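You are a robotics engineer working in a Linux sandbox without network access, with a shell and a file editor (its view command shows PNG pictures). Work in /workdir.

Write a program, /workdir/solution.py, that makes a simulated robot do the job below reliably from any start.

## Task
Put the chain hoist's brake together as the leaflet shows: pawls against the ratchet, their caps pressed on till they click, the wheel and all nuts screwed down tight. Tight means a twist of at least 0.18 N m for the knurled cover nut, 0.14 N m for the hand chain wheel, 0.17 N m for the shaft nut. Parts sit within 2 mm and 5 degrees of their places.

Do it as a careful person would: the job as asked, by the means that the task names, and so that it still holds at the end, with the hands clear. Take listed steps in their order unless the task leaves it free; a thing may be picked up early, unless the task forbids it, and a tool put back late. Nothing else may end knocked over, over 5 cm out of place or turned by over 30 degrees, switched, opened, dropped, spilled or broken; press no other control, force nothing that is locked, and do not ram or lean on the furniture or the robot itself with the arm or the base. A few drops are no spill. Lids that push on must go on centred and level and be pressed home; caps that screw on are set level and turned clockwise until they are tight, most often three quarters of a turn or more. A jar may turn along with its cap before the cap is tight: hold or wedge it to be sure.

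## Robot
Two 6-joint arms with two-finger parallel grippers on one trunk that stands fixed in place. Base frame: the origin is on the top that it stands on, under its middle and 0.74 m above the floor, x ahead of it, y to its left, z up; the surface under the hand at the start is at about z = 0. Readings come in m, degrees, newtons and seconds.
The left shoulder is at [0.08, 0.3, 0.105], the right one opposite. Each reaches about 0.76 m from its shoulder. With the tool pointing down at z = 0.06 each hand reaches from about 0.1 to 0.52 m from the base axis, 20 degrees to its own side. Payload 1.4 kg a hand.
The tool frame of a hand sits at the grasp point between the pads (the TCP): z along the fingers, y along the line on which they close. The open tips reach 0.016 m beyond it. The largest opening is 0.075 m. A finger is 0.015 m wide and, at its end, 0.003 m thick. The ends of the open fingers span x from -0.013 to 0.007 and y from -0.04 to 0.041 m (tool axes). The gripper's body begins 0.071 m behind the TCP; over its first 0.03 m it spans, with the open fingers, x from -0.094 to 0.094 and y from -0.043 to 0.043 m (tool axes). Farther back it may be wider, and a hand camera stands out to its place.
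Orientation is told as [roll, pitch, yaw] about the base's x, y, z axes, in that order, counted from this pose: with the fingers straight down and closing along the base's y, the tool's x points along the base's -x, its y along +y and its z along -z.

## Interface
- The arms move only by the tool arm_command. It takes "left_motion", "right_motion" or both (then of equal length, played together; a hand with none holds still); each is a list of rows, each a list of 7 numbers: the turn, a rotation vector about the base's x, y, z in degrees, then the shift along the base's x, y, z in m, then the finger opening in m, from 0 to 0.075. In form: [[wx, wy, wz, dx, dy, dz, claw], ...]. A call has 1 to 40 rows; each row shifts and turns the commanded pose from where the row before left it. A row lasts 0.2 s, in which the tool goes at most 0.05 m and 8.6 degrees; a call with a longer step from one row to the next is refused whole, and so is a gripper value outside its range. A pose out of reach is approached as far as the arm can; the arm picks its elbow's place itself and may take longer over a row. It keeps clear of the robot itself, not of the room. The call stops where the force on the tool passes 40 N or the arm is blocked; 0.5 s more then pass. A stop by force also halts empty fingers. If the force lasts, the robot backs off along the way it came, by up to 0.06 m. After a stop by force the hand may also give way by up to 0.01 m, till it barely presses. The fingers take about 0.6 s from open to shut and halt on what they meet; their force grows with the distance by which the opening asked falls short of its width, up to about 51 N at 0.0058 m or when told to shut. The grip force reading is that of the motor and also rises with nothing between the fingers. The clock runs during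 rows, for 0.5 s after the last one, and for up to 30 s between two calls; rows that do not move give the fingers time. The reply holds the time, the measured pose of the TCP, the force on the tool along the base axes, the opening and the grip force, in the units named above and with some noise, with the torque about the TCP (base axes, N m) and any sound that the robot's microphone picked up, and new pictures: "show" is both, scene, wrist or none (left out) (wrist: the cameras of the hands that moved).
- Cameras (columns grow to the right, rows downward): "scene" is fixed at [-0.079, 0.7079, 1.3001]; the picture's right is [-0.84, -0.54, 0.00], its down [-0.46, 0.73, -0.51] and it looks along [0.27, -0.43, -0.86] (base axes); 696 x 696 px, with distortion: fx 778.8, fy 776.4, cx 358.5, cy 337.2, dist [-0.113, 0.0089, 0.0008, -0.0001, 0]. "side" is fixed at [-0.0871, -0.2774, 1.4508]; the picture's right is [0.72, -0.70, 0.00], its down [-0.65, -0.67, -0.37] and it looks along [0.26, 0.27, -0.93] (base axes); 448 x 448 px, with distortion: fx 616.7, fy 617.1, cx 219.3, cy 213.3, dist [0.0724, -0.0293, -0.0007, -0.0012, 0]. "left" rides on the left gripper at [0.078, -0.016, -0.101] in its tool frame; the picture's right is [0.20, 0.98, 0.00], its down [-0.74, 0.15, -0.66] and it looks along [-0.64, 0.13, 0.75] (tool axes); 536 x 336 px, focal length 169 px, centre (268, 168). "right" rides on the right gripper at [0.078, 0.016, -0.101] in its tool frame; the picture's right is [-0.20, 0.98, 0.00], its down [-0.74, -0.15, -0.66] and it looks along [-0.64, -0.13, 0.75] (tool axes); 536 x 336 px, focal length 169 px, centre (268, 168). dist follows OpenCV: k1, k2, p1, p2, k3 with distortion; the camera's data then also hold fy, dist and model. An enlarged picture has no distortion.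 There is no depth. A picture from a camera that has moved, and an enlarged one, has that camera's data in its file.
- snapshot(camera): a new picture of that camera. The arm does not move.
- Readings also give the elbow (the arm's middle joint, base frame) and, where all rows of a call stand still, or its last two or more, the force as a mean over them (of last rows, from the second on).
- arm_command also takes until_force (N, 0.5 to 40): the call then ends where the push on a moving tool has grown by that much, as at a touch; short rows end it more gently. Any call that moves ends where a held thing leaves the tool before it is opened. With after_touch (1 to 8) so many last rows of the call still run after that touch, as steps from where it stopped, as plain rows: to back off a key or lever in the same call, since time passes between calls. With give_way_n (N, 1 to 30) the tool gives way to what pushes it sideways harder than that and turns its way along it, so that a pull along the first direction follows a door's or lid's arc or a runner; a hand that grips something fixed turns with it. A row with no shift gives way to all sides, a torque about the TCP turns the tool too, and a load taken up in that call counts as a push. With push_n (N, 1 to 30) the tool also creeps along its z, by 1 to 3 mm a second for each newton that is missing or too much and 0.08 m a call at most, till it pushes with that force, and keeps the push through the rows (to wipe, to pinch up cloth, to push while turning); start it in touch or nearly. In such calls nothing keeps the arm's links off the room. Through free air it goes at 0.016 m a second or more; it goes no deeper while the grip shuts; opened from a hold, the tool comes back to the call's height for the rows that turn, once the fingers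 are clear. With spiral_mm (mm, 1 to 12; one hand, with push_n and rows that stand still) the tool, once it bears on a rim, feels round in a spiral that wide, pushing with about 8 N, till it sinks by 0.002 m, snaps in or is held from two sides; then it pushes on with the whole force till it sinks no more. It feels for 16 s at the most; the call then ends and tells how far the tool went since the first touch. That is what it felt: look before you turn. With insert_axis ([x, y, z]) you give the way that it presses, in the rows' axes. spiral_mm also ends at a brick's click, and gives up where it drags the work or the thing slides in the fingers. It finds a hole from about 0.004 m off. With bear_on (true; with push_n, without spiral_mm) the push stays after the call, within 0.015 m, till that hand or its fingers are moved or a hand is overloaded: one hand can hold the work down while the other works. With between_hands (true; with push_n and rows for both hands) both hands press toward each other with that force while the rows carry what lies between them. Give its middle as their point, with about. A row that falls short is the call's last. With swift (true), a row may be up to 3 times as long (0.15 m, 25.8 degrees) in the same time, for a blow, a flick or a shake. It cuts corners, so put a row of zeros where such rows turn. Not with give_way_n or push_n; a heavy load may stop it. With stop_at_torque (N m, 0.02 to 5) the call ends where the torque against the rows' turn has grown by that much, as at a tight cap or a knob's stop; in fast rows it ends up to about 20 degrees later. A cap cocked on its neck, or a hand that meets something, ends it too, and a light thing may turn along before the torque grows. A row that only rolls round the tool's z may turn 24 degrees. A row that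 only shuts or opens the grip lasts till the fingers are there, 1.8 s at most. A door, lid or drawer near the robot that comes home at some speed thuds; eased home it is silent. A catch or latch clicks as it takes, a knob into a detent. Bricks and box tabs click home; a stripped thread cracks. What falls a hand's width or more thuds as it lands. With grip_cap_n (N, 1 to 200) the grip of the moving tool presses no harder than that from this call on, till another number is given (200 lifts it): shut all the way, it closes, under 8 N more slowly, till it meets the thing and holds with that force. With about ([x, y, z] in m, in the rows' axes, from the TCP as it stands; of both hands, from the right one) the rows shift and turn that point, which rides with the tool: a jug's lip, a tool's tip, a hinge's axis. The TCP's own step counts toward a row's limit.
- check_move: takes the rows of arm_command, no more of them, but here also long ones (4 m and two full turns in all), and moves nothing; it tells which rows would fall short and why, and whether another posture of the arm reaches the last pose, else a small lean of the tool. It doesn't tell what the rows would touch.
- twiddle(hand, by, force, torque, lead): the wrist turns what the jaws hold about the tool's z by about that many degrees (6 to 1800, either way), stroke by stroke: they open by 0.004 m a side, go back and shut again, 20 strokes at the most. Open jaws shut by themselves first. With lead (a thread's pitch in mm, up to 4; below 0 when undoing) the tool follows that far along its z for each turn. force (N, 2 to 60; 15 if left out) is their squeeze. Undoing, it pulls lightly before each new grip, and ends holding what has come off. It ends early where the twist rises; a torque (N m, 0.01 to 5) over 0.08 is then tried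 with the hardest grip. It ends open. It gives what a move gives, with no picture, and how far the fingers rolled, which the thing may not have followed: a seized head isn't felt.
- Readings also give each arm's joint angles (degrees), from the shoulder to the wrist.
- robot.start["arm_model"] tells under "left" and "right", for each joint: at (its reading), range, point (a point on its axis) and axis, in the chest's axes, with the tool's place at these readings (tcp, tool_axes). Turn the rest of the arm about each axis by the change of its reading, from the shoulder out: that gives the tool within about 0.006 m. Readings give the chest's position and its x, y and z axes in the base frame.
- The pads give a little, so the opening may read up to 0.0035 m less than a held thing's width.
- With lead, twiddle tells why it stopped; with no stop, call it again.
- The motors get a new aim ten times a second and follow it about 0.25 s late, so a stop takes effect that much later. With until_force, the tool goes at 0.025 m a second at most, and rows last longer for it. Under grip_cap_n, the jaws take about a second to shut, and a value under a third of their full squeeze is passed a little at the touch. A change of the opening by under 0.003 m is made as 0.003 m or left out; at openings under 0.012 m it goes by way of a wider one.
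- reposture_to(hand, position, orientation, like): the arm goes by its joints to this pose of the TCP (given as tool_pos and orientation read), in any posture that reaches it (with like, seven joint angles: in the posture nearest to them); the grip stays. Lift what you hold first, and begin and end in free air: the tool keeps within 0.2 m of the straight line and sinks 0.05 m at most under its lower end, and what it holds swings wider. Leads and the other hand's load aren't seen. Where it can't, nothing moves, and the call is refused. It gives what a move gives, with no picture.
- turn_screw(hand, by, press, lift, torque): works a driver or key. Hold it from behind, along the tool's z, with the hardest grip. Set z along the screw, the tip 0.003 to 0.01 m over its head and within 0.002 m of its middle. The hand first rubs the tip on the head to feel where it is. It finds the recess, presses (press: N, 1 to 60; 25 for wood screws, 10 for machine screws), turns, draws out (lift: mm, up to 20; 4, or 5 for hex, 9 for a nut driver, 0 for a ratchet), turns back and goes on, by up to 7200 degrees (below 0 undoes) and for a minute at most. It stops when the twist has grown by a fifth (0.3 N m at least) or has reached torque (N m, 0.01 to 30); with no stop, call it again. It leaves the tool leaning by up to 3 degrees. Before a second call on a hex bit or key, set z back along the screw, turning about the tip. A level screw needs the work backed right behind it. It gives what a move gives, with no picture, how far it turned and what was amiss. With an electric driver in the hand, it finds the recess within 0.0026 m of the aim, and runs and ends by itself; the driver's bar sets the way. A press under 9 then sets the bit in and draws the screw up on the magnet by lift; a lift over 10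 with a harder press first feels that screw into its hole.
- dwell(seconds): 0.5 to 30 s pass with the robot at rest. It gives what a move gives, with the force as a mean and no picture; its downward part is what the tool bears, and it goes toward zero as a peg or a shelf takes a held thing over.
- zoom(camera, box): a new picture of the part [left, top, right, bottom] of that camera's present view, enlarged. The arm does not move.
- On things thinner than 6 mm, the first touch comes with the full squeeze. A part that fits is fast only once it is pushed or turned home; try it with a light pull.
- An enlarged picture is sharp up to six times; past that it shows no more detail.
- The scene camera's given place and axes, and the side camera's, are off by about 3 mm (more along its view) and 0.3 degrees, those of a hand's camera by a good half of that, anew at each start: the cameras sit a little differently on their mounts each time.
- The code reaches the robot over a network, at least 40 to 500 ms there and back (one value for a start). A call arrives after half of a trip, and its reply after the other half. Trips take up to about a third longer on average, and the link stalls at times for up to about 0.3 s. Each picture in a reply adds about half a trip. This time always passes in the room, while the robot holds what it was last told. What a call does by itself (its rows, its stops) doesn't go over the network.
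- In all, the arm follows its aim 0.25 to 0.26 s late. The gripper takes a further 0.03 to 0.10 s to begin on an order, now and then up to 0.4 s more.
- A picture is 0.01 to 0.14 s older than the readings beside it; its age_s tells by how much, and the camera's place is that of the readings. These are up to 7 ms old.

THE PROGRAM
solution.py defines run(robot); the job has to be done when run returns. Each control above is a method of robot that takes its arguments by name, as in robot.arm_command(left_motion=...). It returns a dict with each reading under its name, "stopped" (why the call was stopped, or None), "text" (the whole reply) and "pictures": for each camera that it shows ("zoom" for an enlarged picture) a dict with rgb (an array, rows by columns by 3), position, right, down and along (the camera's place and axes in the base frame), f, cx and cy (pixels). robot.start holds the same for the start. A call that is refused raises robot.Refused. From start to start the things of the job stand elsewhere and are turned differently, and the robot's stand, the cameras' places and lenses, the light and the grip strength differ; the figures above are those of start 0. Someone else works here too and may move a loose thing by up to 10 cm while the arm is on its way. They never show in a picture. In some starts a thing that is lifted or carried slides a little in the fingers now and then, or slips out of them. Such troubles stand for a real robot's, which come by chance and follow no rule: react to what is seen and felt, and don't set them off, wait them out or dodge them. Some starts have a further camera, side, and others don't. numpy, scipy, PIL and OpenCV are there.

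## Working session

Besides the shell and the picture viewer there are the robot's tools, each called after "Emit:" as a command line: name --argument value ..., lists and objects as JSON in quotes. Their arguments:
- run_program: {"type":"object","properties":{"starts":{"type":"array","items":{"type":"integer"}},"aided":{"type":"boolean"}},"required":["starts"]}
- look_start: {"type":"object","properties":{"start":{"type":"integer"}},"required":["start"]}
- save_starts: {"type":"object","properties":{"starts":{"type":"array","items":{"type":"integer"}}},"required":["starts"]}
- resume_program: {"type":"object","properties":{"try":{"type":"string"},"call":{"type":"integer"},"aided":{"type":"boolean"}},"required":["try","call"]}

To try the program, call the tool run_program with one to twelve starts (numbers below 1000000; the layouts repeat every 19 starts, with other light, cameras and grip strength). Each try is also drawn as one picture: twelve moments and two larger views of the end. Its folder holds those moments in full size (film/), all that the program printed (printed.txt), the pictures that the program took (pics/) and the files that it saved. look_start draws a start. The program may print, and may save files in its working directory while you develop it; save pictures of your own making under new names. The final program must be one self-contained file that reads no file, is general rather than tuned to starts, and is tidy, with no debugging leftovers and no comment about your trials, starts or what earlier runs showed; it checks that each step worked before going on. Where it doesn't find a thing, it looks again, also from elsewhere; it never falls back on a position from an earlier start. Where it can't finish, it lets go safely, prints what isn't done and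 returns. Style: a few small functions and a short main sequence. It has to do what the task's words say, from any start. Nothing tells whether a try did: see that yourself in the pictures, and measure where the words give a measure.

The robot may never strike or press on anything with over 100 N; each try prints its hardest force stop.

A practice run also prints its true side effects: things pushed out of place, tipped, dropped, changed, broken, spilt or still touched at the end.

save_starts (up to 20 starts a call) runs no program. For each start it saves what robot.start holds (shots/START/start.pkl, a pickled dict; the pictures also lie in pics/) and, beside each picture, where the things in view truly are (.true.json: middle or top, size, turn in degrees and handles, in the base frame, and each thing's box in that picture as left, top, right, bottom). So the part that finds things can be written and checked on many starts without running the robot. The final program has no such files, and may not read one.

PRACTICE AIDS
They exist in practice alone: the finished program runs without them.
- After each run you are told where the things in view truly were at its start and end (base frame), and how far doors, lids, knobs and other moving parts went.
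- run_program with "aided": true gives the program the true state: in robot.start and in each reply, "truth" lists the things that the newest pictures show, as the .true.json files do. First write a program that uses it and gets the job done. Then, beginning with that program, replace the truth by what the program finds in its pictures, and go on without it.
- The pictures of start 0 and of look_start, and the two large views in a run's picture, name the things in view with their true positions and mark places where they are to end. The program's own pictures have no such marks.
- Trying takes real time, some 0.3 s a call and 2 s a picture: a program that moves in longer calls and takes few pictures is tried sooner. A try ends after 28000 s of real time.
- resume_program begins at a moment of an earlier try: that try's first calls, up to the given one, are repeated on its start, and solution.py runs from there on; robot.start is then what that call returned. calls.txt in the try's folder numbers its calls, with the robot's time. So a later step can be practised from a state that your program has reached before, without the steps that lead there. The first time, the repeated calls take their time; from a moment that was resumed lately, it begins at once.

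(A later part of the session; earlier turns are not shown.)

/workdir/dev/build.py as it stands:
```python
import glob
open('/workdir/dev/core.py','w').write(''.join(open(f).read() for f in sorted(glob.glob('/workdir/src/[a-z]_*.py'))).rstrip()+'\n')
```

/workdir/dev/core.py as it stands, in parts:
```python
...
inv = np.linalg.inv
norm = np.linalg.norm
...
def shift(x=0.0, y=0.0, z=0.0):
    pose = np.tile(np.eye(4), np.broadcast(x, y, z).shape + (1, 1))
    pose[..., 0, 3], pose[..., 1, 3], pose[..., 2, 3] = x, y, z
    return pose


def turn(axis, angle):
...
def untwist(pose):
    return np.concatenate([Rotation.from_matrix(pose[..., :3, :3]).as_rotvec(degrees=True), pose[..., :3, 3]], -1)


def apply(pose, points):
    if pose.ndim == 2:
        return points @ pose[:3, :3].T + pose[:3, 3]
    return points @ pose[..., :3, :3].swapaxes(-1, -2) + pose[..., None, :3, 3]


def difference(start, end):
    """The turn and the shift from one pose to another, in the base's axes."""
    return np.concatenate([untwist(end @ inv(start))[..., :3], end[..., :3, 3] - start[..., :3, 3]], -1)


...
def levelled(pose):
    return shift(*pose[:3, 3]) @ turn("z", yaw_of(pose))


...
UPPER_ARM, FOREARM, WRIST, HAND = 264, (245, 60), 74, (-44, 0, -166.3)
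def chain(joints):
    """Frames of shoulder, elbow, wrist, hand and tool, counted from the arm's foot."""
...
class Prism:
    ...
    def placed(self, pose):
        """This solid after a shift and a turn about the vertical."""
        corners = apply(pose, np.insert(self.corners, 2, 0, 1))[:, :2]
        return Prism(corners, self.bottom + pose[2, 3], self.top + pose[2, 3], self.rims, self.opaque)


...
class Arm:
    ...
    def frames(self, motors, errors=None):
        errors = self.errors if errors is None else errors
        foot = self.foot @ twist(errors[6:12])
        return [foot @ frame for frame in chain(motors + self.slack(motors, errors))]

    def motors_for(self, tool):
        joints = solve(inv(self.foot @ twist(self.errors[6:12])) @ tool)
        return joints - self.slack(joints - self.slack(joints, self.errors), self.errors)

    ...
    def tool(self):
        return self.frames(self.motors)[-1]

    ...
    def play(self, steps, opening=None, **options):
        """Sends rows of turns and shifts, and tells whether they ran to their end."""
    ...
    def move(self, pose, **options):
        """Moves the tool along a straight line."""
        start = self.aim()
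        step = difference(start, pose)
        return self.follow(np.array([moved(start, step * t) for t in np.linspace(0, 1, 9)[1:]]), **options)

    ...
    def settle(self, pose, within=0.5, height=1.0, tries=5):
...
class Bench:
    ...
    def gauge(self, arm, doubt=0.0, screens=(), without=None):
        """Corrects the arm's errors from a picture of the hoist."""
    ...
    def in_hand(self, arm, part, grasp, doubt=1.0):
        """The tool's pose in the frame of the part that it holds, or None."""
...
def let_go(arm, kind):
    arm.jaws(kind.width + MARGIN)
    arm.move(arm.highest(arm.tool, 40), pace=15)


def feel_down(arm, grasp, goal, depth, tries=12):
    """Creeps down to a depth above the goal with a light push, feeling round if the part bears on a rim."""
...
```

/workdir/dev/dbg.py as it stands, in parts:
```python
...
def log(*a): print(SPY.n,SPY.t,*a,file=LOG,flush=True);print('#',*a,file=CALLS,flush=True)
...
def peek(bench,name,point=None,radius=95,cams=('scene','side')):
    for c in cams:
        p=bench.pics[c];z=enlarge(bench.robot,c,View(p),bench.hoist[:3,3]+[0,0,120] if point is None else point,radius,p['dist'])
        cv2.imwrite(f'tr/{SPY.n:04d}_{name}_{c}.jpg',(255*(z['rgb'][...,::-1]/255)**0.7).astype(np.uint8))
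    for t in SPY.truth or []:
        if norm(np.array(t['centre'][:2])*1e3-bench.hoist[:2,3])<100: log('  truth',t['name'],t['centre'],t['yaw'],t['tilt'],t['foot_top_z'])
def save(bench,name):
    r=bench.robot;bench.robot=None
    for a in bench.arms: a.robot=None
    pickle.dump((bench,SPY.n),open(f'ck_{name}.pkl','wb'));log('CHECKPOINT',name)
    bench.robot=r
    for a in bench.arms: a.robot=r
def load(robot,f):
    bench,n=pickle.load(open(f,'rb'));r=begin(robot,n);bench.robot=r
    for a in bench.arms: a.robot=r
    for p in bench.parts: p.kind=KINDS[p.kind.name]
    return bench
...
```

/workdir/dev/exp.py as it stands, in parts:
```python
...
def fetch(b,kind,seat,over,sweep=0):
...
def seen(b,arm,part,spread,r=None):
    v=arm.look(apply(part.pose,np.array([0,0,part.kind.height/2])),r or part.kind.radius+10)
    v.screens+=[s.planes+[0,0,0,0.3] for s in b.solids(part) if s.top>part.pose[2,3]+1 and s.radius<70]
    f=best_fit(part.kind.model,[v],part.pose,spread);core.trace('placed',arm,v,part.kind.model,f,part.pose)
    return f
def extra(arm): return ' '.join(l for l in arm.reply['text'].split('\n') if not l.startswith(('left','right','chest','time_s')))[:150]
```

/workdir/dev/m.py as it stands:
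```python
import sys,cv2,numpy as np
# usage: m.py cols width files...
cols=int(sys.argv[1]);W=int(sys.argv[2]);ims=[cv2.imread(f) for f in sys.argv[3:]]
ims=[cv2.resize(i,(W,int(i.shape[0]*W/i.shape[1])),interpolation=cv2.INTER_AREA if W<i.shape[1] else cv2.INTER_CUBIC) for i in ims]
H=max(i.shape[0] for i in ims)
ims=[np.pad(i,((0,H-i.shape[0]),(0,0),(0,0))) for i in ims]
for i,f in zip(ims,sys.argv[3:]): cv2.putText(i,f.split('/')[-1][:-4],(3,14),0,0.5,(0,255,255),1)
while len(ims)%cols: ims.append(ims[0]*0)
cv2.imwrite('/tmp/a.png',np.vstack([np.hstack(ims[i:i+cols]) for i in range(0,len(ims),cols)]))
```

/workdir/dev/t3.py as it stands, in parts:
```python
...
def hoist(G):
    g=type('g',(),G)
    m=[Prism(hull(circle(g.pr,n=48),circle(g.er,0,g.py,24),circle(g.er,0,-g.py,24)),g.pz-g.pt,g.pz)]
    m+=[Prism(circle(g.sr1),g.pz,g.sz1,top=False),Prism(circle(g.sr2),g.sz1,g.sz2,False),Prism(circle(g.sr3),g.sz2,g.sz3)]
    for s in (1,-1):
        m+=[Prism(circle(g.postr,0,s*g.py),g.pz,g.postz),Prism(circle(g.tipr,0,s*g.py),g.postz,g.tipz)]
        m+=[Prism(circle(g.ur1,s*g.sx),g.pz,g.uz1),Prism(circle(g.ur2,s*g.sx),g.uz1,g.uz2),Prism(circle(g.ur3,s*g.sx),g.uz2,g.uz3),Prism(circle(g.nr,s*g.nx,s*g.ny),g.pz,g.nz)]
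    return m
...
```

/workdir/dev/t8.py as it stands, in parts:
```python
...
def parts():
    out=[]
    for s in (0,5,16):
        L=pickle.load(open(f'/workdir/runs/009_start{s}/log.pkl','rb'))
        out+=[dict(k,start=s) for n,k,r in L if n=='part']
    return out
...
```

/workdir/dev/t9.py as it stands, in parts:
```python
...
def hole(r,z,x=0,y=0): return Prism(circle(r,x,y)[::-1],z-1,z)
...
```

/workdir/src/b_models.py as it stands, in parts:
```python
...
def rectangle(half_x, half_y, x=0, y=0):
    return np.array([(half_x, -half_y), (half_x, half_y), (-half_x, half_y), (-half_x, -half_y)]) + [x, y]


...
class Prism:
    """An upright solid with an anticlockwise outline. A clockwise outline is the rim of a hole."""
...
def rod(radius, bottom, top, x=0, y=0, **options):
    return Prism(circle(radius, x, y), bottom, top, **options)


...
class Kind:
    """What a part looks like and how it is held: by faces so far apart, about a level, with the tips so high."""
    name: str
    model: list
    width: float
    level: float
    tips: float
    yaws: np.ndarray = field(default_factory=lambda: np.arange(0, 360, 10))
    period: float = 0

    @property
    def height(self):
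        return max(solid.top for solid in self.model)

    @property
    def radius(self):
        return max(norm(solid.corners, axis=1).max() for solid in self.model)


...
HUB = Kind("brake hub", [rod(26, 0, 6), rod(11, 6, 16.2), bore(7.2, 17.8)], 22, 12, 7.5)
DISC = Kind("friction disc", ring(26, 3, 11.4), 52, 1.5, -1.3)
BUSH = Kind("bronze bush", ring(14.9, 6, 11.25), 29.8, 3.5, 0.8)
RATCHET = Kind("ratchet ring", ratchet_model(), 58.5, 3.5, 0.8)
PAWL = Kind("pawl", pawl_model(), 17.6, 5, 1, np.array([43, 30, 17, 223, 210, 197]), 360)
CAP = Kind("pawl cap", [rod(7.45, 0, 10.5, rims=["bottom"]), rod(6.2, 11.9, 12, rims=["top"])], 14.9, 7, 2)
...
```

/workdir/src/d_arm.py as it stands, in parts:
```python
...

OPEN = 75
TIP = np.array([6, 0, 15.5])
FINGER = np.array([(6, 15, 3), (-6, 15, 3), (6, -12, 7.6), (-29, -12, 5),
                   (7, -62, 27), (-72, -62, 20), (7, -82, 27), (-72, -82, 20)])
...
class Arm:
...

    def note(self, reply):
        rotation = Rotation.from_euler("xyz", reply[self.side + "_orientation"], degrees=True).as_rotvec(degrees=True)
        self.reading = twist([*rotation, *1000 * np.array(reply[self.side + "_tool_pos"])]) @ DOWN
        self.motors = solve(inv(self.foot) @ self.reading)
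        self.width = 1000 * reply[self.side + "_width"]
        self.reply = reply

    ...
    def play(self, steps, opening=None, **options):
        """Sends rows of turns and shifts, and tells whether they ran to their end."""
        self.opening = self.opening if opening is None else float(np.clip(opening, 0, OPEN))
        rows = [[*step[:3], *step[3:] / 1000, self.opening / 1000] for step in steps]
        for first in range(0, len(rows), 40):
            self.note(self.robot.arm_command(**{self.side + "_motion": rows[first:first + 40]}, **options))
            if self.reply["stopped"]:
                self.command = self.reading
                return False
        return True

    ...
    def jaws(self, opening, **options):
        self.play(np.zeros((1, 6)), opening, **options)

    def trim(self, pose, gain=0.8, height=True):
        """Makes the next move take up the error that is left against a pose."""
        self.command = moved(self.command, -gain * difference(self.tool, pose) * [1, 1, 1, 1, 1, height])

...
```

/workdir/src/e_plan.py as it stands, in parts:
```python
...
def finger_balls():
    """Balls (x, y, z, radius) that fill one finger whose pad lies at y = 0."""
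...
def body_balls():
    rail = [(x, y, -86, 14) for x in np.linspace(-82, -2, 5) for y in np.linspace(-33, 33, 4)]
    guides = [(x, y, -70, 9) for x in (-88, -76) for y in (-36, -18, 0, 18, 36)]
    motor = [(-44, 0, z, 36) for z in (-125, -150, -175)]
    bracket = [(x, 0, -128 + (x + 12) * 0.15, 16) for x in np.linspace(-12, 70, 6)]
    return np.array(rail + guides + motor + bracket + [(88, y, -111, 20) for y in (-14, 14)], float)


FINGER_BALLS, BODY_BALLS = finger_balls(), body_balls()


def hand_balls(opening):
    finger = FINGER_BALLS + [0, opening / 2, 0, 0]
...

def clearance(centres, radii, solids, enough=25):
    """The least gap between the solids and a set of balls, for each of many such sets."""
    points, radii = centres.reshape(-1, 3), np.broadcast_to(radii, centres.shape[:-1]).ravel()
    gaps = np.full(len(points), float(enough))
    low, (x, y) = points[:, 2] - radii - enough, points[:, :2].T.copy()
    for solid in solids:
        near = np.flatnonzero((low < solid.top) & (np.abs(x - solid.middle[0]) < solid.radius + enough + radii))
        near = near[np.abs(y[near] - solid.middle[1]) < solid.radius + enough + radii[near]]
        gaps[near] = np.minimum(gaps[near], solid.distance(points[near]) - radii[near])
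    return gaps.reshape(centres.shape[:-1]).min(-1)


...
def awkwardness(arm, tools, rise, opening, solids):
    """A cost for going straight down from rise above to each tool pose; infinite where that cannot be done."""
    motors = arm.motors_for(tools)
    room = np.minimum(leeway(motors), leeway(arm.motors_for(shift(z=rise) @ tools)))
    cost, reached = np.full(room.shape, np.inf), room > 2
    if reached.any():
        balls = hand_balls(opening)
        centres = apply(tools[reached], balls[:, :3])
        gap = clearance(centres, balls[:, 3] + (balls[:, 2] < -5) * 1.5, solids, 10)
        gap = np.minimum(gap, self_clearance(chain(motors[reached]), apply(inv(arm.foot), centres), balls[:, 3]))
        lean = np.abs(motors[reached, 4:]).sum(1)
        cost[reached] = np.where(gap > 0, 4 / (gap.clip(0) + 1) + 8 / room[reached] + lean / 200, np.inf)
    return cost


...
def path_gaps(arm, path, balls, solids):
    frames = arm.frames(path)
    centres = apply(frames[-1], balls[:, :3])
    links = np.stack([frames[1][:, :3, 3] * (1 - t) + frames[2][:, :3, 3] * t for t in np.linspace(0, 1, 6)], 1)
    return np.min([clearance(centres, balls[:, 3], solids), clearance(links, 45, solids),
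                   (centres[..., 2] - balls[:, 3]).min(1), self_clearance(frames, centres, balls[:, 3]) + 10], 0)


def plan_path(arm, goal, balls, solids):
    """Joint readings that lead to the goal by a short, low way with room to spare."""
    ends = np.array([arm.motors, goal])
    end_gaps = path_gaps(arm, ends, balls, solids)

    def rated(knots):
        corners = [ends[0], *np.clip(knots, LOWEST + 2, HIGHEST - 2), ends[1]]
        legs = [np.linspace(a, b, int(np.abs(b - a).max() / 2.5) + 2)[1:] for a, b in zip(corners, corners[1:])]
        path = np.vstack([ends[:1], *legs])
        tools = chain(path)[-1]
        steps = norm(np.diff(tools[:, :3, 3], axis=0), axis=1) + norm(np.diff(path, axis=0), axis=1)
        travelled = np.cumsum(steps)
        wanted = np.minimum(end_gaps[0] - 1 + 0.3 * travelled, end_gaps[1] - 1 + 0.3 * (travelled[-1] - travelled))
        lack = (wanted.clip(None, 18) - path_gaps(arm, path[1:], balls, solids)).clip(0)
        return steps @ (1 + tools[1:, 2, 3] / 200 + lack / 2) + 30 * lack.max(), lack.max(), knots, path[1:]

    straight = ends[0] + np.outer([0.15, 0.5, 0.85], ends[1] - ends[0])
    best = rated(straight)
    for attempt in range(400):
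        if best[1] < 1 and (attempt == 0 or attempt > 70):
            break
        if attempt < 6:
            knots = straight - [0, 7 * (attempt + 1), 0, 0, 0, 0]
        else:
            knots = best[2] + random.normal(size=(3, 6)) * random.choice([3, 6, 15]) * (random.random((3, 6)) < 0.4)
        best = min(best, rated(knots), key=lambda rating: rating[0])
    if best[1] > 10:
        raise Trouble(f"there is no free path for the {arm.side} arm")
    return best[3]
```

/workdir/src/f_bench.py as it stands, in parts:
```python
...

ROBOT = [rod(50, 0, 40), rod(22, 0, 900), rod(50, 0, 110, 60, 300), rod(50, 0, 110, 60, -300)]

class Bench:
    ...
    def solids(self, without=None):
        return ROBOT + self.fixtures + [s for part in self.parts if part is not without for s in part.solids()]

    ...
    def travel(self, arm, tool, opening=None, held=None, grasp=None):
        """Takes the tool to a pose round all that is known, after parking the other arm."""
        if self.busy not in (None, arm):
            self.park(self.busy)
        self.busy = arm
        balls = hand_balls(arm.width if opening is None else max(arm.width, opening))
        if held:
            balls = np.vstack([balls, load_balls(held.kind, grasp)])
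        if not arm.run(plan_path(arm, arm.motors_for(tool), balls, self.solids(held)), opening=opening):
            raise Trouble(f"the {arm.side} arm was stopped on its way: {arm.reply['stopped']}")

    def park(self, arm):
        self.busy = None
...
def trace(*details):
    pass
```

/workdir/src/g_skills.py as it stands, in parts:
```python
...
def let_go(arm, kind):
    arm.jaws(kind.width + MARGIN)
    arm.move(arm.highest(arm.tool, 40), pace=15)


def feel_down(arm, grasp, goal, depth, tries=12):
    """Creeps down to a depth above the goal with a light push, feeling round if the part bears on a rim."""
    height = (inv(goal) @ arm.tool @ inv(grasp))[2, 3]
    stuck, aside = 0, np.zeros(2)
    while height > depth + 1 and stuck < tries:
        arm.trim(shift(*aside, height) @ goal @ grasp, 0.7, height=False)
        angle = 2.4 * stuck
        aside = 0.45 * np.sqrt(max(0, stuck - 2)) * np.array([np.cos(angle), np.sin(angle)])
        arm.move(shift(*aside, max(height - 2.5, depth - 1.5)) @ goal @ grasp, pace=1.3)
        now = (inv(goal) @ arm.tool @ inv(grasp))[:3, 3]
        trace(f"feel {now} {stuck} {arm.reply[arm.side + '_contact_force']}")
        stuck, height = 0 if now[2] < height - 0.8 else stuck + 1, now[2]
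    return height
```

View /tmp/a.png

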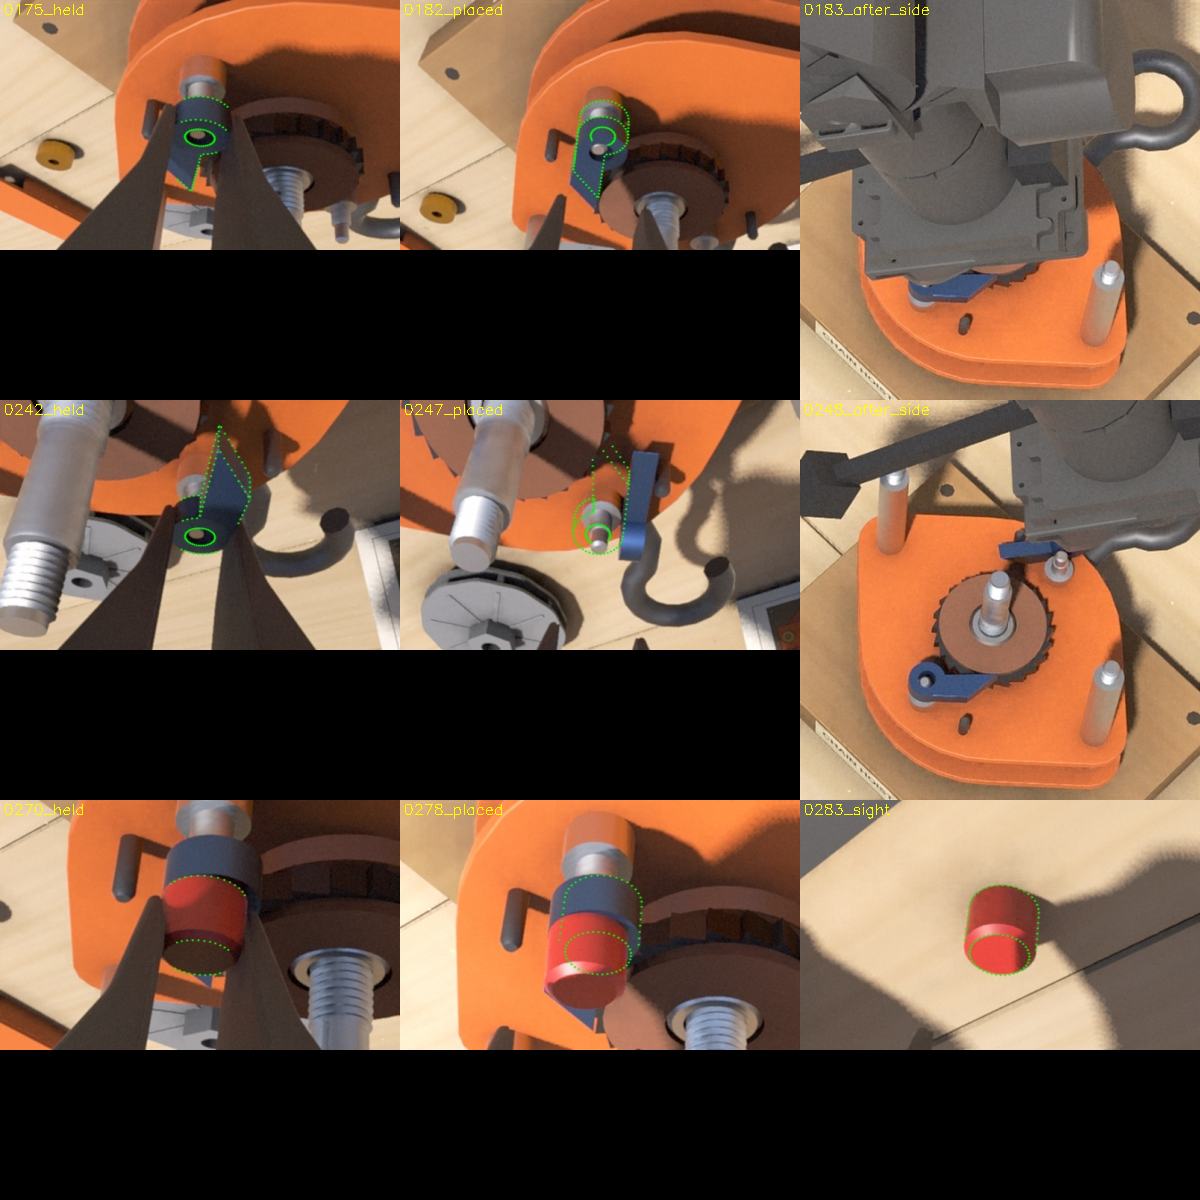

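```bash
cd /workdir; cat > solution.py <<'E'
import sys; sys.path.insert(0,'/workdir/dev')
from exp import *
def run(robot):
    b=load(robot,'/workdir/runs/012_start0/ck_disc15.pkl');arm=b.arms[0]
    b.hoist[2,3]=0
    seat=shift(-47,0,8)@turn('z',-95)
    arm,part,g,goal=fetch(b,PAWL,seat,24)
    def where(): return (inv(goal)@arm.tool@inv(g))[:3,3]
    def vis(tag):
        b.gauge(arm,screens=[x.placed(levelled(arm.tool@inv(g))).planes-[0,0,0,2] for x in PAWL.model if x.opaque])
        g2=b.in_hand(arm,part,g,0.5);log(tag,'seen at',untwist(inv(goal)@arm.tool@inv(g2)));peek(b,'x',cams=[])
    save(b,'hold');pickle.dump((g,goal,b.parts.index(part)),open('hold.pkl','wb'))
    h=feel_down(arm,g,goal,11);vis('above')
    for sp,F in ((2,10),(3,10),(4,14),(1,10)):
        arm.play(np.zeros((3,6)),push_n=F,spiral_mm=sp,insert_axis=[0,0,-1]);arm.command=arm.reading
        log('spiral',sp,F,where(),arm.reply['text'].split('\n')[-1][:400]);vis('after')
        arm.move(shift(z=11)@goal@g,pace=3);arm.settle(shift(z=11)@goal@g);log('up',where())
    for amp,push in ((1.5,1.5),(2.5,1.5),(2.5,3),(3.5,2)):
        arm.move(shift(z=8-push)@goal@g,pace=2);log('touch',where());vis('touch')
        t=np.linspace(0,1,31)[1:];r=amp*np.sin(np.pi*5*t);a=np.pi*t
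        arm.command=arm.command
        pts=np.c_[r*np.cos(a),r*np.sin(a)];st=np.zeros((30,6));st[:,3:5]=np.diff(np.vstack([[0,0],pts]),axis=0)
        arm.play(st);log('rose',amp,push,where())
        arm.move(shift(z=11)@goal@g,pace=3);arm.settle(shift(z=11)@goal@g);log('up',where())
E
```

```text
(no output)
```

Emit:
resume_program --try "012_start0" --call 141 --aided true

```text
start 0: the program ran to its end; ended at 282 s after 81 calls; force stops 0; side effects: hb pawl1 is still touched; picture: runs/015_start0/film.png
truly, at the start (base frame, m): brake hub middle [0.356, 0.449, 0.03], turned -123.0 degrees; friction disc middle [0.433, 0.403, 0.023], turned -123.0 degrees; friction disc middle [0.387, 0.331, 0.023], turned -123.0 degrees; bronze bush middle [0.313, 0.382, 0.024], turned -123.0 degrees; ratchet ring middle [0.338, 0.256, 0.024], turned -123.0 degrees; check washer middle [0.272, 0.32, 0.023], turned -123.0 degrees; pawl middle [0.218, -0.125, 0.004], turned -79.0 degrees; pawl middle [0.311, -0.098, 0.004], turned -75.0 degrees; wheel guard middle [0.45, -0.26, 0.009], turned 173.0 degrees; pawl cap middle [0.317, -0.181, 0.006], turned -78.0 degrees; knurled cover nut middle [0.382, -0.164, 0.007], turned -86.0 degrees; pawl cap middle [0.127, -0.219, 0.006], turned 119.0 degrees; knurled cover nut middle [0.279, -0.396, 0.007], turned 31.0 degrees; hand chain wheel middle [0.499, -0.104, 0.02], turned -2.0 degrees; shaft nut middle [0.1, -0.002, 0.006], turned -113.0 degrees; brake parts rest middle [0.348, 0.354, 0.011], turned -123.0 degrees
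truly, at the end (base frame, m): brake hub middle [0.36, 0.05, 0.094], turned 166.0 degrees; friction disc middle [0.36, 0.049, 0.093], turned 176.0 degrees; friction disc middle [0.36, 0.05, 0.102], turned -174.0 degrees; ratchet ring middle [0.359, 0.049, 0.097], turned -179.0 degrees; check washer middle [0.272, 0.32, 0.023], turned -123.0 degrees; pawl middle [0.218, -0.125, 0.004], turned -79.0 degrees; pawl middle [0.32, 0.042, 0.107], turned -93.0 degrees; wheel guard middle [0.45, -0.26, 0.009], turned 173.0 degrees; pawl cap middle [0.317, -0.181, 0.006], turned -78.0 degrees; knurled cover nut middle [0.382, -0.164, 0.007], turned -86.0 degrees; pawl cap middle [0.127, -0.219, 0.006], turned 119.0 degrees; knurled cover nut middle [0.279, -0.396, 0.007], turned 31.0 degrees; hand chain wheel middle [0.499, -0.104, 0.02], turned -2.0 degrees; shaft nut middle [0.1, -0.002, 0.006], turned -113.0 degrees; brake parts rest middle [0.348, 0.354, 0.011], turned -123.0 degrees; chalk flask middle [0.1, -0.98, 0.051], turned -90.0 degrees
```

```bash
cd /workdir/runs/015_start0; grep -v "truth \(brake hub\|friction\|bronze\|ratchet\)" dev.txt | tail -n +7| grep -v "held left" | cut -c1-330
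```

```text
158 163.8 CHECKPOINT hold
159 165.6 feel [ 1.43  0.01 16.38] 0 [2.1, -1.7, 1.6]
160 167.0 feel [ 0.42 -0.48 13.03] 0 [0.0, 0.7, 0.9]
161 168.2 feel [-0.33 -0.38  9.43] 0 [-3.1, 2.1, -1.3]
162 168.2 gauge left 0.47 [-0.19  0.11  0.06  0.26  0.15  0.14] [360.26  50.15 110.14]
163 168.2 above seen at [-0.48 -0.1  -0.15 -0.24 -0.54  9.32]
163 168.2   truth pawl [0.32, 0.043, 0.107] -95.0 1 [0.102, 0.111]
164 186.1 spiral 2 10 [ 1.54 -1.39 -1.57] chest axes: [[1.0, 0.0, 0.0001], [0.0, 1.0, 0.0], [-0.0001, 0.0, 1.0]]
165 186.1 gauge left 0.44 [-0.1   0.35 -0.22 -1.81 -1.41 -1.3 ] [358.19  48.59 108.7 ]
166 186.1 after seen at [ 1.28 -1.07  0.21  0.26  0.17 -0.38]
166 186.1   truth pawl [0.321, 0.042, 0.097] -94.0 0 [0.093, 0.101]
172 191.8 up [-0.86 -0.66 11.67]
173 198.5 spiral 3 10 [-1.28  1.07  0.51] stopped in row 3 (left hand): it sank and bears again, or is held from two sides; the commanded pose is now the measured one
174 198.5 gauge left 0.45 [-0.23  0.14  0.33  1.21  1.23  0.84] [361.21  51.23 110.84]
175 198.5 after seen at [-0.63 -0.72  1.44 -0.15  0.44 -0.24]
175 198.5   truth pawl [0.321, 0.043, 0.097] -94.0 1 [0.093, 0.102]
177 201.1 up [ 0.45  0.11 10.31]
178 218.3 spiral 4 14 [-0.98  0.85  7.16] chest axes: [[1.0, 0.0, 0.0001], [0.0, 1.0, 0.0], [-0.0001, 0.0, 1.0]]
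179 218.3 gauge left 0.46 [ 0.17  0.06 -0.   -0.38  0.32 -0.78] [359.62  50.32 109.22]
180 218.3 after seen at [ 0.28 -1.01  0.62 -0.68  1.37  7.81]
180 218.3   truth pawl [0.322, 0.043, 0.105] -94.0 1 [0.101, 0.11]
186 223.6 up [-0.95 -0.55 10.13]
187 234.1 spiral 1 10 [ 1.41 -0.09  0.46] stopped in row 3 (left hand): it sank and bears again, or is held from two sides; the commanded pose is now the measured one
188 234.1 gauge left 0.45 [-0.1   0.18  0.1  -0.31 -0.99  0.81] [359.69  49.01 110.81]
189 234.1 after seen at [ 0.93 -0.71  1.58  0.64  0.3  -0.12]
189 234.1   truth pawl [0.321, 0.042, 0.097] -93.0 1 [0.093, 0.101]
191 236.7 up [-0.28 -0.18 11.37]
192 237.8 touch [-0.32 -0.54  7.85]
193 237.8 gauge left 0.46 [-0.16  0.17  0.03  0.17 -0.03 -0.14] [360.17  49.97 109.86]
194 237.8 touch seen at [-1.06  0.9   1.73 -0.26 -0.51  8.01]
194 237.8   truth pawl [0.32, 0.043, 0.105] -93.0 2 [0.1, 0.11]
195 244.9 rose 1.5 1.5 [-0.58  0.17  6.5 ]
197 246.7 up [-0.38 -0.1  11.96]
198 247.8 touch [-0.63 -1.25  8.85]
199 247.8 gauge left 0.46 [-0.03  0.1  -0.07 -0.57 -0.54  0.56] [359.43  49.46 110.56]
200 247.8 touch seen at [-0.88  1.05  1.79 -1.03 -0.64  8.43]
200 247.8   truth pawl [0.321, 0.044, 0.105] -93.0 2 [0.101, 0.11]
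201 254.9 rose 2.5 1.5 [-0.96  2.16  7.72]
207 259.7 up [ 0.94  0.09 10.63]
208 261.1 touch [-0.04 -1.43  7.15]
209 261.1 gauge left 0.46 [-0.12  0.22 -0.14 -0.15 -0.24 -0.86] [359.85  49.76 109.14]
210 261.1 touch seen at [-0.74  0.66  1.71 -0.14 -1.12  7.88]
210 261.1   truth pawl [0.32, 0.043, 0.105] -93.0 1 [0.101, 0.11]
211 268.1 rose 2.5 3 [0.27 0.25 6.43]
212 269.1 up [ 0.2   0.11 10.42]
213 270.3 touch [-0.06 -0.85  8.5 ]
214 270.3 gauge left 0.46 [-0.19  0.15 -0.14  0.06 -0.09  0.53] [360.06  49.91 110.53]
215 270.3 touch seen at [-0.54  0.87  1.98 -0.02 -0.74  8.11]
215 270.3   truth pawl [0.32, 0.043, 0.105] -93.0 2 [0.101, 0.11]
216 277.3 rose 3.5 2 [-0.56  0.97  6.32]
222 282.2 up [ 0.18 -0.68  9.99]
```

```bash
cd /workdir/runs/015_start0; grep -E "^(164|173|178|187|19[5-7]|211|212|21[6-9]) " moves.txt | cut -c1-420; grep -E "^ *(164|173)\b" calls.txt | cut -c1-400
```

```text
164 186.1 l 3 [0.0, 0.0, 0.0, 0.0, 0.0, 0.0] 0.0 {'push_n': 10, 'spiral_mm': 2, 'insert_axis': [0, 0, -1]} -> [314.2, 51.9, 109.3] F [1.5, -0.7, 11.9] M [0.06, 0.04, 0.07] w 16.5 51.2 the left tool went since the first touch: [0.0001, 0.0001, -0.0002]
173 198.5 l 3 [0.0, 0.0, 0.0, 0.0, 0.0, 0.0] 0.0 {'push_n': 10, 'spiral_mm': 3, 'insert_axis': [0, 0, -1]} -> [315.8, 53.3, 110.3] F [-0.4, 0.1, 1.4] M [0.0, 0.03, 0.01] w 16.5 51.3 the left tool went since the first touch: [0.0014, 0.0002, -0.0085] stopped in row 3 (left hand): it sank and bears again, or is held from two sides; the commanded pose is now the measured one
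178 218.3 l 3 [0.0, 0.0, 0.0, 0.0, 0.0, 0.0] 0.0 {'push_n': 14, 'spiral_mm': 4, 'insert_axis': [0, 0, -1]} -> [316.4, 54.1, 117.6] F [1.1, -0.9, 11.6] M [-0.02, 0.1, 0.02] w 16.3 50.8 the left tool went since the first touch: [0.0005, -0.0002, -0.0003]
187 234.1 l 3 [0.0, 0.0, 0.0, 0.0, 0.0, 0.0] 0.0 {'push_n': 10, 'spiral_mm': 1, 'insert_axis': [0, 0, -1]} -> [314.7, 52.0, 110.3] F [0.2, 0.0, 0.5] M [-0.01, -0.01, -0.02] w 16.3 51.4 the left tool went since the first touch: [0.0003, -0.0013, -0.0084] stopped in row 3 (left hand): it sank and bears again, or is held from two sides; the commanded pose is now the measured one
195 244.9 l 30 [0.0, 0.0, 0.0, -0.0, -0.0, 0.0] 0.0 {} -> [315.5, 52.7, 117.1] F [0.3, 0.1, -0.1] M [-0.06, -0.04, -0.02] w 16.3 51.0 
196 245.9 l 2 [0.0, -0.0, 0.0, 0.2, -0.0, 4.4] 0.0 {} -> [315.0, 52.6, 120.6] F [-0.8, -0.1, -2.1] M [-0.05, 0.01, 0.03] w 16.3 50.6 
197 246.7 l 1 [-0.1, -0.2, -0.0, 0.2, -0.3, 0.8] 0.0 {} -> [315.2, 52.5, 122.6] F [4.1, -2.7, 0.5] M [-0.01, 0.09, -0.01] w 16.3 50.9 
211 268.1 l 30 [0.0, 0.0, 0.0, -0.0, -0.0, 0.0] 0.0 {} -> [314.8, 51.2, 116.8] F [-3.0, 2.9, -1.3] M [-0.04, 0.01, 0.0] w 16.3 50.9 
212 269.1 l 2 [0.0, 0.0, -0.0, -0.1, -0.2, 5.3] 0.0 {} -> [314.7, 51.3, 120.8] F [-1.1, 0.4, -1.9] M [-0.04, -0.05, 0.02] w 16.3 50.8 
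216 277.3 l 30 [0.0, 0.0, 0.0, -0.0, 0.0, 0.0] 0.0 {} -> [315.6, 51.9, 117.1] F [-2.6, 2.6, -1.5] M [-0.02, -0.05, 0.01] w 16.3 51.1 
217 278.3 l 2 [-0.0, 0.0, -0.0, 0.1, -0.1, 5.4] 0.0 {} -> [315.9, 51.8, 121.7] F [-2.7, 2.3, -3.1] M [-0.01, -0.09, 0.01] w 16.3 51.3 
218 279.1 l 1 [0.0, 0.4, -0.2, -0.9, -0.3, 0.1] 0.0 {} -> [315.1, 51.0, 122.5] F [-3.3, 3.3, -1.7] M [-0.03, -0.07, -0.01] w 16.3 50.8 
219 279.9 l 1 [-0.1, -0.2, -0.1, -0.3, 0.4, -0.6] 0.0 {} -> [314.1, 52.0, 121.7] F [1.0, -0.9, 0.8] M [0.03, -0.04, 0.04] w 16.3 51.1 
164 186.1 s arm_command
173 198.5 s arm_command
```

```bash
cd /workdir; python3 - <<'E'
s=open('src/d_arm.py').read()
s=s.replace("TIP = np.array([6, 0, 15.5])","TIP = np.array([7, 0, 16])")
s=s.replace('''    def trim(self''','''    def feel(self, width, force):
        """Bears down and feels round for a hole."""
        self.play(np.zeros((3, 6)), push_n=force, spiral_mm=width, insert_axis=[0, 0, -1])
        self.relax()

    def relax(self):
        """Takes back what the command lies beyond the tool."""
        self.play(difference(self.command, self.reading)[None] * (not self.reply["stopped"]))
        self.command = self.reading

    def trim(self''')
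open('src/d_arm.py','w').write(s)
s=open('src/g_skills.py').read()
i=s.index('def feel_down')
s=s[:i]+'''def height_over(arm, grasp, goal):
    return (inv(goal) @ arm.tool @ inv(grasp))[2, 3]


def feel_down(arm, grasp, goal, depth):
    """Creeps down to a depth above the goal with a light push, feeling round where the part bears on a rim."""
    height, spirals = height_over(arm, grasp, goal), [1.5, 3, 1, 2]
    while height > depth + 1 and spirals:
        arm.trim(shift(z=height) @ goal @ grasp, 0.7, height=False)
        arm.move(shift(z=max(height - 3.5, depth - 2)) @ goal @ grasp, pace=1.8)
        if height_over(arm, grasp, goal) > max(height - 1, depth + 1.5):
            arm.feel(spirals.pop(0), 10)
        elif height_over(arm, grasp, goal) > height - 1:
            break
        height = height_over(arm, grasp, goal)
        trace(f"feel {(inv(goal) @ arm.tool @ inv(grasp))[:3, 3]} {len(spirals)} {arm.reply[arm.side + '_contact_force']}")
    return height
'''
s=s.replace('''    arm.jaws(kind.width + MARGIN)
''','''    arm.move(arm.tool)
    arm.jaws(kind.width + MARGIN)
''')
open('src/g_skills.py','w').write(s)
s=open('src/d_arm.py').read()
s=s.replace('''        self.relax()

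    def relax(self):
        """Takes back what the command lies beyond the tool."""
        self.play(difference(self.command, self.reading)[None] * (not self.reply["stopped"]))
        self.command = self.reading
''','''        self.command = self.reading
''')
open('src/d_arm.py','w').write(s)
s=open('src/f_bench.py').read()
s=s.replace('''        return ROBOT + self.fixtures''','''        return ROBOT + self.fixtures''')
open('src/f_bench.py','w').write(s)
E
grep -n "push_n" runs/015_start0/moves.txt | head -1 | cut -c1-50; grep -E "^(165|166|167|168|179|181|182) " runs/015_start0/moves.txt | cut -c1-220
```

```text
35:164 186.1 l 3 [0.0, 0.0, 0.0, 0.0, 0.0, 0.0] 0.
167 188.0 l 4 [1.5, 1.4, 0.3, 0.5, -0.1, 11.7] 0.0 {} -> [314.9, 52.4, 115.7] F [-1.2, 2.4, -2.4] M [-0.04, -0.01, 0.0] w 16.5 51.2 
168 188.7 l 1 [-0.1, 0.0, 0.0, -0.2, -0.5, 4.3] 0.0 {} -> [313.7, 52.6, 119.2] F [-0.3, 1.8, -1.9] M [-0.04, -0.04, -0.05] w 16.5 51.1 
181 219.7 l 2 [1.5, 0.7, 0.7, -1.0, -1.1, 3.5] 0.0 {} -> [316.6, 53.8, 118.2] F [-2.5, 3.3, -0.1] M [-0.12, -0.03, -0.06] w 16.3 51.3 
182 220.5 l 1 [-0.1, 0.1, -0.2, -1.0, -0.6, 2.3] 0.0 {} -> [315.0, 53.4, 119.6] F [-1.9, 0.8, -1.6] M [-0.07, -0.03, -0.04] w 16.3 51.3 
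```

```bash
cd /workdir; python3 - <<'E'
s=open('src/d_arm.py').read()
s=s.replace('''insert_axis=[0, 0, -1])
        self.command = self.reading
''','''insert_axis=[0, 0, -1])
        self.command = shift(z=0 if self.reply["stopped"] else -force / STIFFNESS) @ self.reading
''')
s=s.replace("OPEN = 75\n","OPEN = 75\nSTIFFNESS = 3\n")
s=s.replace('''    def note(self, reply):''','''    @property
    def neighbour(self):
        """The room that the other arm takes up when it is parked."""
        return Prism(rectangle(75, 230, 62, -460 * self.outward), 0, 420)

    def note(self, reply):''')
open('src/d_arm.py','w').write(s)
s=open('src/e_plan.py').read()
s=s.replace("(balls[:, 2] < -5) * 1.5, solids, 10)","(balls[:, 2] < -5) * 1.5, [*solids, arm.neighbour], 10)")
s=s.replace('''    ends = np.array([arm.motors, goal])
''','''    ends, solids = np.array([arm.motors, goal]), [*solids, arm.neighbour]
''')
open('src/e_plan.py','w').write(s)
s=open('src/f_bench.py').read()
s=s.replace("rod(50, 0, 110, 60, 300), rod(50, 0, 110, 60, -300)","rod(55, 0, 170, 60, 300), rod(55, 0, 170, 60, -300)")
s=s.replace('''{arm.reply['stopped']}")
''','''{arm.reply['stopped']}")
        arm.command = arm.reading
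''')
open('src/f_bench.py','w').write(s)
s=open('src/b_models.py').read()
s=s.replace("52, 1.5, -1.3)","52, 1.5, -1.5)").replace("29.8, 3.5, 0.8)","29.8, 3.5, 0.5)").replace("58.5, 3.5, 0.8)","58.5, 3.5, 0.5)")
open('src/b_models.py','w').write(s)
E
python3 dev/build.py
cat > solution.py <<'E'
import sys; sys.path.insert(0,'/workdir/dev')
from exp import *
def run(robot):
    b=load(robot,'/workdir/runs/012_start0/ck_disc15.pkl');arm=b.arms[0]
    b.hoist[2,3]=0
    for seat in (shift(-47,0,8)@turn('z',-95),shift(47,0,8)@turn('z',85)):
        arm,part,g,goal=fetch(b,PAWL,seat,24)
        h=feel_down(arm,g,goal,0)
        g2=b.in_hand(arm,part,g,0.5);g=g if g2 is None else g2;peek(b,'held',cams=[])
        goal=goal@turn('z',8)
        arm.move(shift(z=height_over(arm,g,goal))@goal@g,swing=3);log('turned',untwist(inv(goal)@arm.tool@inv(g)))
        b.in_hand(arm,part,g,0.5);peek(b,'held',cams=[])
        let_go(arm,PAWL);part.pose=goal;part.fitted=True
        b.robot.dwell(seconds=1);b.gauge(arm)
        seen(b,arm,part,[.5,.5,4,.5,.5,.5])
        peek(b,'after',cams=['side'])
    save(b,'pawls')
    for seat in (shift(-47,0,16),shift(47,0,16)):
        arm,part,g,goal=fetch(b,CAP,seat,24)
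        h=feel_down(arm,g,goal,6)
        b.in_hand(arm,part,g);peek(b,'held',cams=[])
        for F in (10,18,26,34):
            arm.feel(1.5,min(F,30));log('press',F,(inv(goal)@arm.tool@inv(g))[:3,3],extra(arm));b.in_hand(arm,part,g);peek(b,'held',cams=[])
            if 'click' in arm.reply['text']: break
        let_go(arm,CAP);part.pose=goal;part.fitted=True
        seen(b,arm,part,[.5,.5,4,.5,.5,1.5])
        peek(b,'after',cams=['side'])
    save(b,'caps')
E
```

```text
(no output)
```

Emit:
resume_program --try "012_start0" --call 141 --aided true

```text
start 0: the program crashed; ended at 233 s after 58 calls; force stops 0; side effects: none; picture: runs/016_start0/film.png
truly, at the start (base frame, m): brake hub middle [0.356, 0.449, 0.03], turned -123.0 degrees; friction disc middle [0.433, 0.403, 0.023], turned -123.0 degrees; friction disc middle [0.387, 0.331, 0.023], turned -123.0 degrees; bronze bush middle [0.313, 0.382, 0.024], turned -123.0 degrees; ratchet ring middle [0.338, 0.256, 0.024], turned -123.0 degrees; check washer middle [0.272, 0.32, 0.023], turned -123.0 degrees; pawl middle [0.218, -0.125, 0.004], turned -79.0 degrees; pawl middle [0.311, -0.098, 0.004], turned -75.0 degrees; wheel guard middle [0.45, -0.26, 0.009], turned 173.0 degrees; pawl cap middle [0.317, -0.181, 0.006], turned -78.0 degrees; knurled cover nut middle [0.382, -0.164, 0.007], turned -86.0 degrees; pawl cap middle [0.127, -0.219, 0.006], turned 119.0 degrees; knurled cover nut middle [0.279, -0.396, 0.007], turned 31.0 degrees; hand chain wheel middle [0.499, -0.104, 0.02], turned -2.0 degrees; shaft nut middle [0.1, -0.002, 0.006], turned -113.0 degrees; brake parts rest middle [0.348, 0.354, 0.011], turned -123.0 degrees
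truly, at the end (base frame, m): brake hub middle [0.36, 0.05, 0.094], turned 166.0 degrees; friction disc middle [0.36, 0.05, 0.102], turned -174.0 degrees; ratchet ring middle [0.361, 0.05, 0.097], turned 180.0 degrees; check washer middle [0.272, 0.32, 0.023], turned -123.0 degrees; pawl middle [0.157, -0.043, 0.004], turned 40.0 degrees; pawl middle [0.322, 0.043, 0.097], turned -87.0 degrees; wheel guard middle [0.45, -0.26, 0.009], turned 173.0 degrees; pawl cap middle [0.317, -0.181, 0.006], turned -78.0 degrees; knurled cover nut middle [0.382, -0.164, 0.007], turned -86.0 degrees; pawl cap middle [0.127, -0.219, 0.006], turned 119.0 degrees; knurled cover nut middle [0.279, -0.396, 0.007], turned 31.0 degrees; hand chain wheel middle [0.499, -0.104, 0.02], turned -2.0 degrees; shaft nut middle [0.1, -0.002, 0.006], turned -113.0 degrees; brake parts rest middle [0.348, 0.354, 0.011], turned -123.0 degrees; chalk flask middle [0.1, -0.98, 0.051], turned -90.0 degrees; hoist brake leaflet middle [0.671, 0.267, 0.133], turned -91.0 degrees
Traceback (most recent call last):
  File "solution.py", line 7, in run
    arm,part,g,goal=fetch(b,PAWL,seat,24)
                    ~~~~~^^^^^^^^^^^^^^^^
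  File "/workdir/dev/exp.py", line 10, in fetch
    g=take(b,part,c)
  File "/workdir/dev/core.py", line 943, in take
    bench.travel(arm, arm.highest(part.pose @ carry.grasp, 50), kind.width + 30)
    ~~~~~~~~~~~~^^^^^^^^^^^^^^^^^^^^^^^^^^^^^^^^^^^^^^^^^^^^^^^^^^^^^^^^^^^^^^^^
  File "/workdir/dev/core.py", line 867, in travel
    raise Trouble(f"the {arm.side} arm was stopped on its way: {arm.reply['stopped']}")
core.Trouble: the left arm was stopped on its way: stopped in row 25 (left hand): the arm was blocked; the commanded pose is now the measured one
```

```bash
cd /workdir/runs/016_start0; grep -v "truth \(brake hub\|friction\|bronze\|ratchet\)" dev.txt | grep -v "held left\|sight\|gauge" | cut -c1-250
```

```text
141 0 PUT pawl left 2.372402660838825 False [313.  50.  93.] tilt 25.0
152 158.6 grip left w 15.4 [302.38 -91.57  17.91]
159 165.1 feel [-0.11 -2.28 15.04] 4 [2.6, -1.4, 7.1]
161 168.9 feel [ 0.9  -0.37  7.29] 3 [-0.6, 0.6, 1.6]
163 173.6 feel [ 0.65  0.28 -0.8 ] 2 [-0.8, 0.4, 2.0]
164 173.6   truth pawl [0.321, 0.042, 0.097] -95.0 1 [0.093, 0.101]
165 175.1 turned [-0.18 -0.6  -0.35  1.08  0.51 -0.73]
166 175.1   truth pawl [0.322, 0.043, 0.097] -87.0 1 [0.093, 0.102]
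172 180.7 placed left 0.53 [-0.15  0.32  2.4   0.47  0.32  0.49] [313.34  49.55  93.49]
173 180.7   truth pawl [0.322, 0.043, 0.097] -87.0 7 [0.09, 0.103]
173 180.7 PUT pawl right 4.563683985228593 True [154.7  -55.17   0.  ] tilt 19.99999999999997
190 210.8 grip right w 16.5 [ 205.22 -120.4    18.48]
192 212.0 held right 0.75 [ 0.07 -0.3   0.44 -0.15  0.03  0.35] [ 208.57 -122.61   29.05]
197 221.8 PUT pawl left 2.389716566046987 False [407.  50.  93.] tilt 19.99999999999997
```

```bash
cd /workdir/runs/016_start0; tail -4 moves.txt | cut -c1-300; ls film; python3 /workdir/dev/m.py 2 500 film/$(ls film | tail -3 | head -1) film/$(ls film | tail -2 | head -1) film/$(ls film | tail -1) tr/0173_after_side.jpg
```

```text
197 221.8 r 3 [0.2, 0.1, -0.0, 0.3, -0.6, 40.5] 23.6 {} -> [150.5, -49.5, 63.2] F [-0.2, 0.4, -1.9] M [0.05, -0.03, 0.0] w 23.3 0.1 
# PUT pawl left 2.389716566046987 False [407.  50.  93.] tilt 19.99999999999997
198 227.2 r 24 [-1.5, 16.3, -167.8, -59.4, -582.5, 81.0] 75.0 {} -> [92.0, -632.8, 145.8] F [0.2, 5.7, -2.3] M [-0.04, -0.06, 0.01] w 75.0 0.1 
199 232.9 l 32 [-50.8, -29.5, -180.7, 66.4, -677.2, -71.0] 47.6 {} -> [233.5, 230.6, 66.2] F [-1.9, 2.1, 0.0] M [-0.06, -0.05, -0.04] w 48.0 0.0 the left forearm leant on something, up to 28 N stops so far: 1 stopped in row 25 (left hand): the arm was blocked; the commanded pose is now the measured 
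00_148s.png
01_157s.png
02_157s.png
03_165s.png
04_175s.png
05_189s.png
06_189s.png
07_201s.png
08_212s.png
09_227s.png
10_227s.png
11_233s.png
```

View /tmp/a.png

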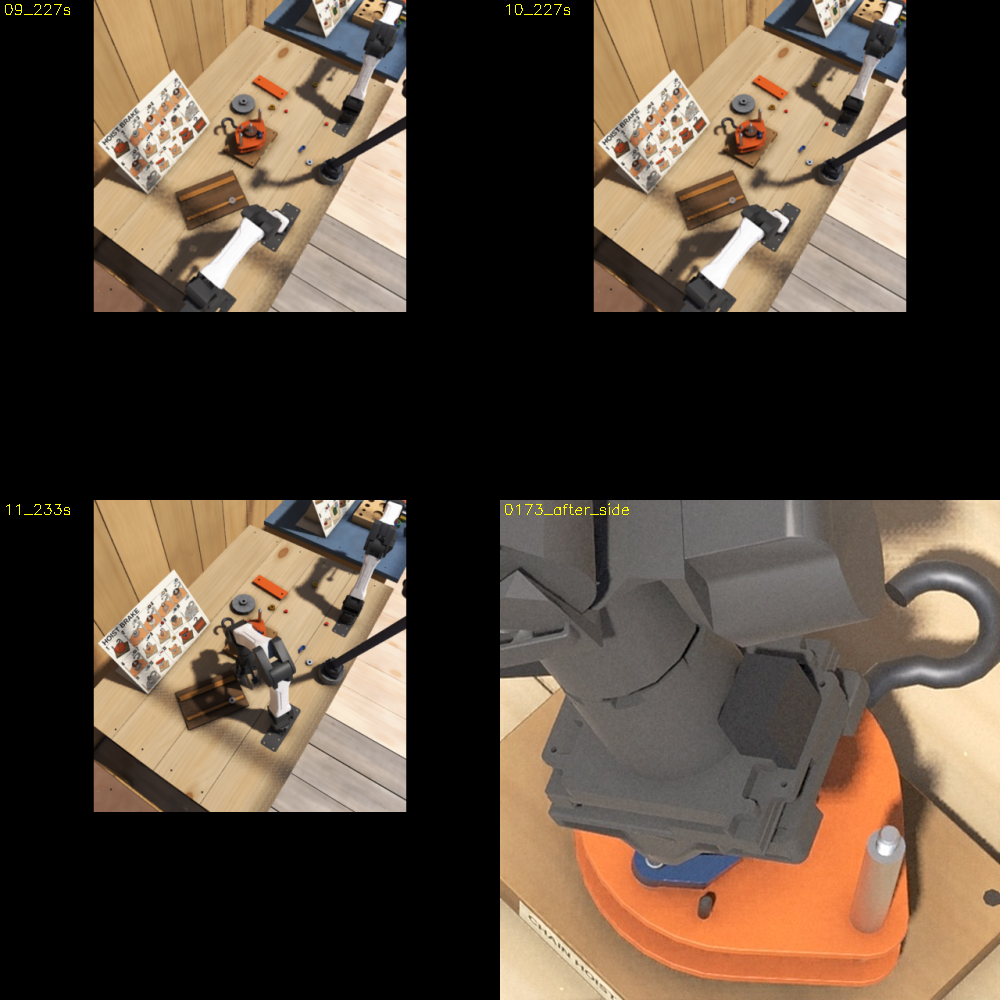

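```bash
cd /workdir; python3 - <<'E'
s=open('src/e_plan.py').read()
s=s.replace('''    links = np.stack([frames[1][:, :3, 3] * (1 - t) + frames[2][:, :3, 3] * t for t in np.linspace(0, 1, 6)], 1)
    return np.min([clearance(centres, balls[:, 3], solids), clearance(links, 45, solids),
''','''    links = np.concatenate([apply(frames[1], FOREARM_BALLS), apply(frames[2], WRIST_BALLS)], 1)
    return np.min([clearance(centres, balls[:, 3], solids), clearance(links, 52, solids),
''')
s=s.replace('''FINGER_BALLS, BODY_BALLS = finger_balls(), body_balls()
''','''FINGER_BALLS, BODY_BALLS = finger_balls(), body_balls()
FOREARM_BALLS = np.linspace([0, 0, 30], [FOREARM[0], 0, FOREARM[1]], 6)
WRIST_BALLS = np.array([(0, 0, -WRIST / 2), (0, 0, -WRIST), (35, 0, -WRIST)])
''')
s=s.replace('def plan_path(arm, goal, balls, solids):','def plan_path(arm, goal, balls, solids, room):')
s=s.replace('axis=1) + norm(np.diff(path, axis=0), axis=1)','axis=1) + 3 * norm(np.diff(path, axis=0), axis=1)')
s=s.replace('wanted.clip(None, 18)','wanted.clip(None, room)').replace("1 + 0.3 * travelled","1 + 0.25 * travelled").replace("1 + 0.3 * (travelled","1 + 0.25 * (travelled")
s=s.replace('(1 + tools[1:, 2, 3] / 200 + lack / 2)','(1 + tools[1:, 2, 3] / 400 + lack / 2)')
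s=s.replace("solids, enough=25)","solids, enough=30)")
s=s.replace("random.choice([3, 6, 15])","random.choice([2, 5, 5 + attempt / 15])")
open('src/e_plan.py','w').write(s)
s=open('src/f_bench.py').read()
s=s.replace('''        if not arm.run(plan_path(arm, arm.motors_for(tool), balls, self.solids(held)), opening=opening):
''','''        path = plan_path(arm, arm.motors_for(tool), balls, self.solids(held), 18 if held else 28)
        trace(f"path {len(path)} top {chain(path)[-1][:, 2, 3].max():.0f} pitch {path[:, 1:4].sum(1).max():.0f}")
        if not arm.run(path, opening=opening):
''')
open('src/f_bench.py','w').write(s)
E
python3 dev/build.py
```

```text
(no output)
```

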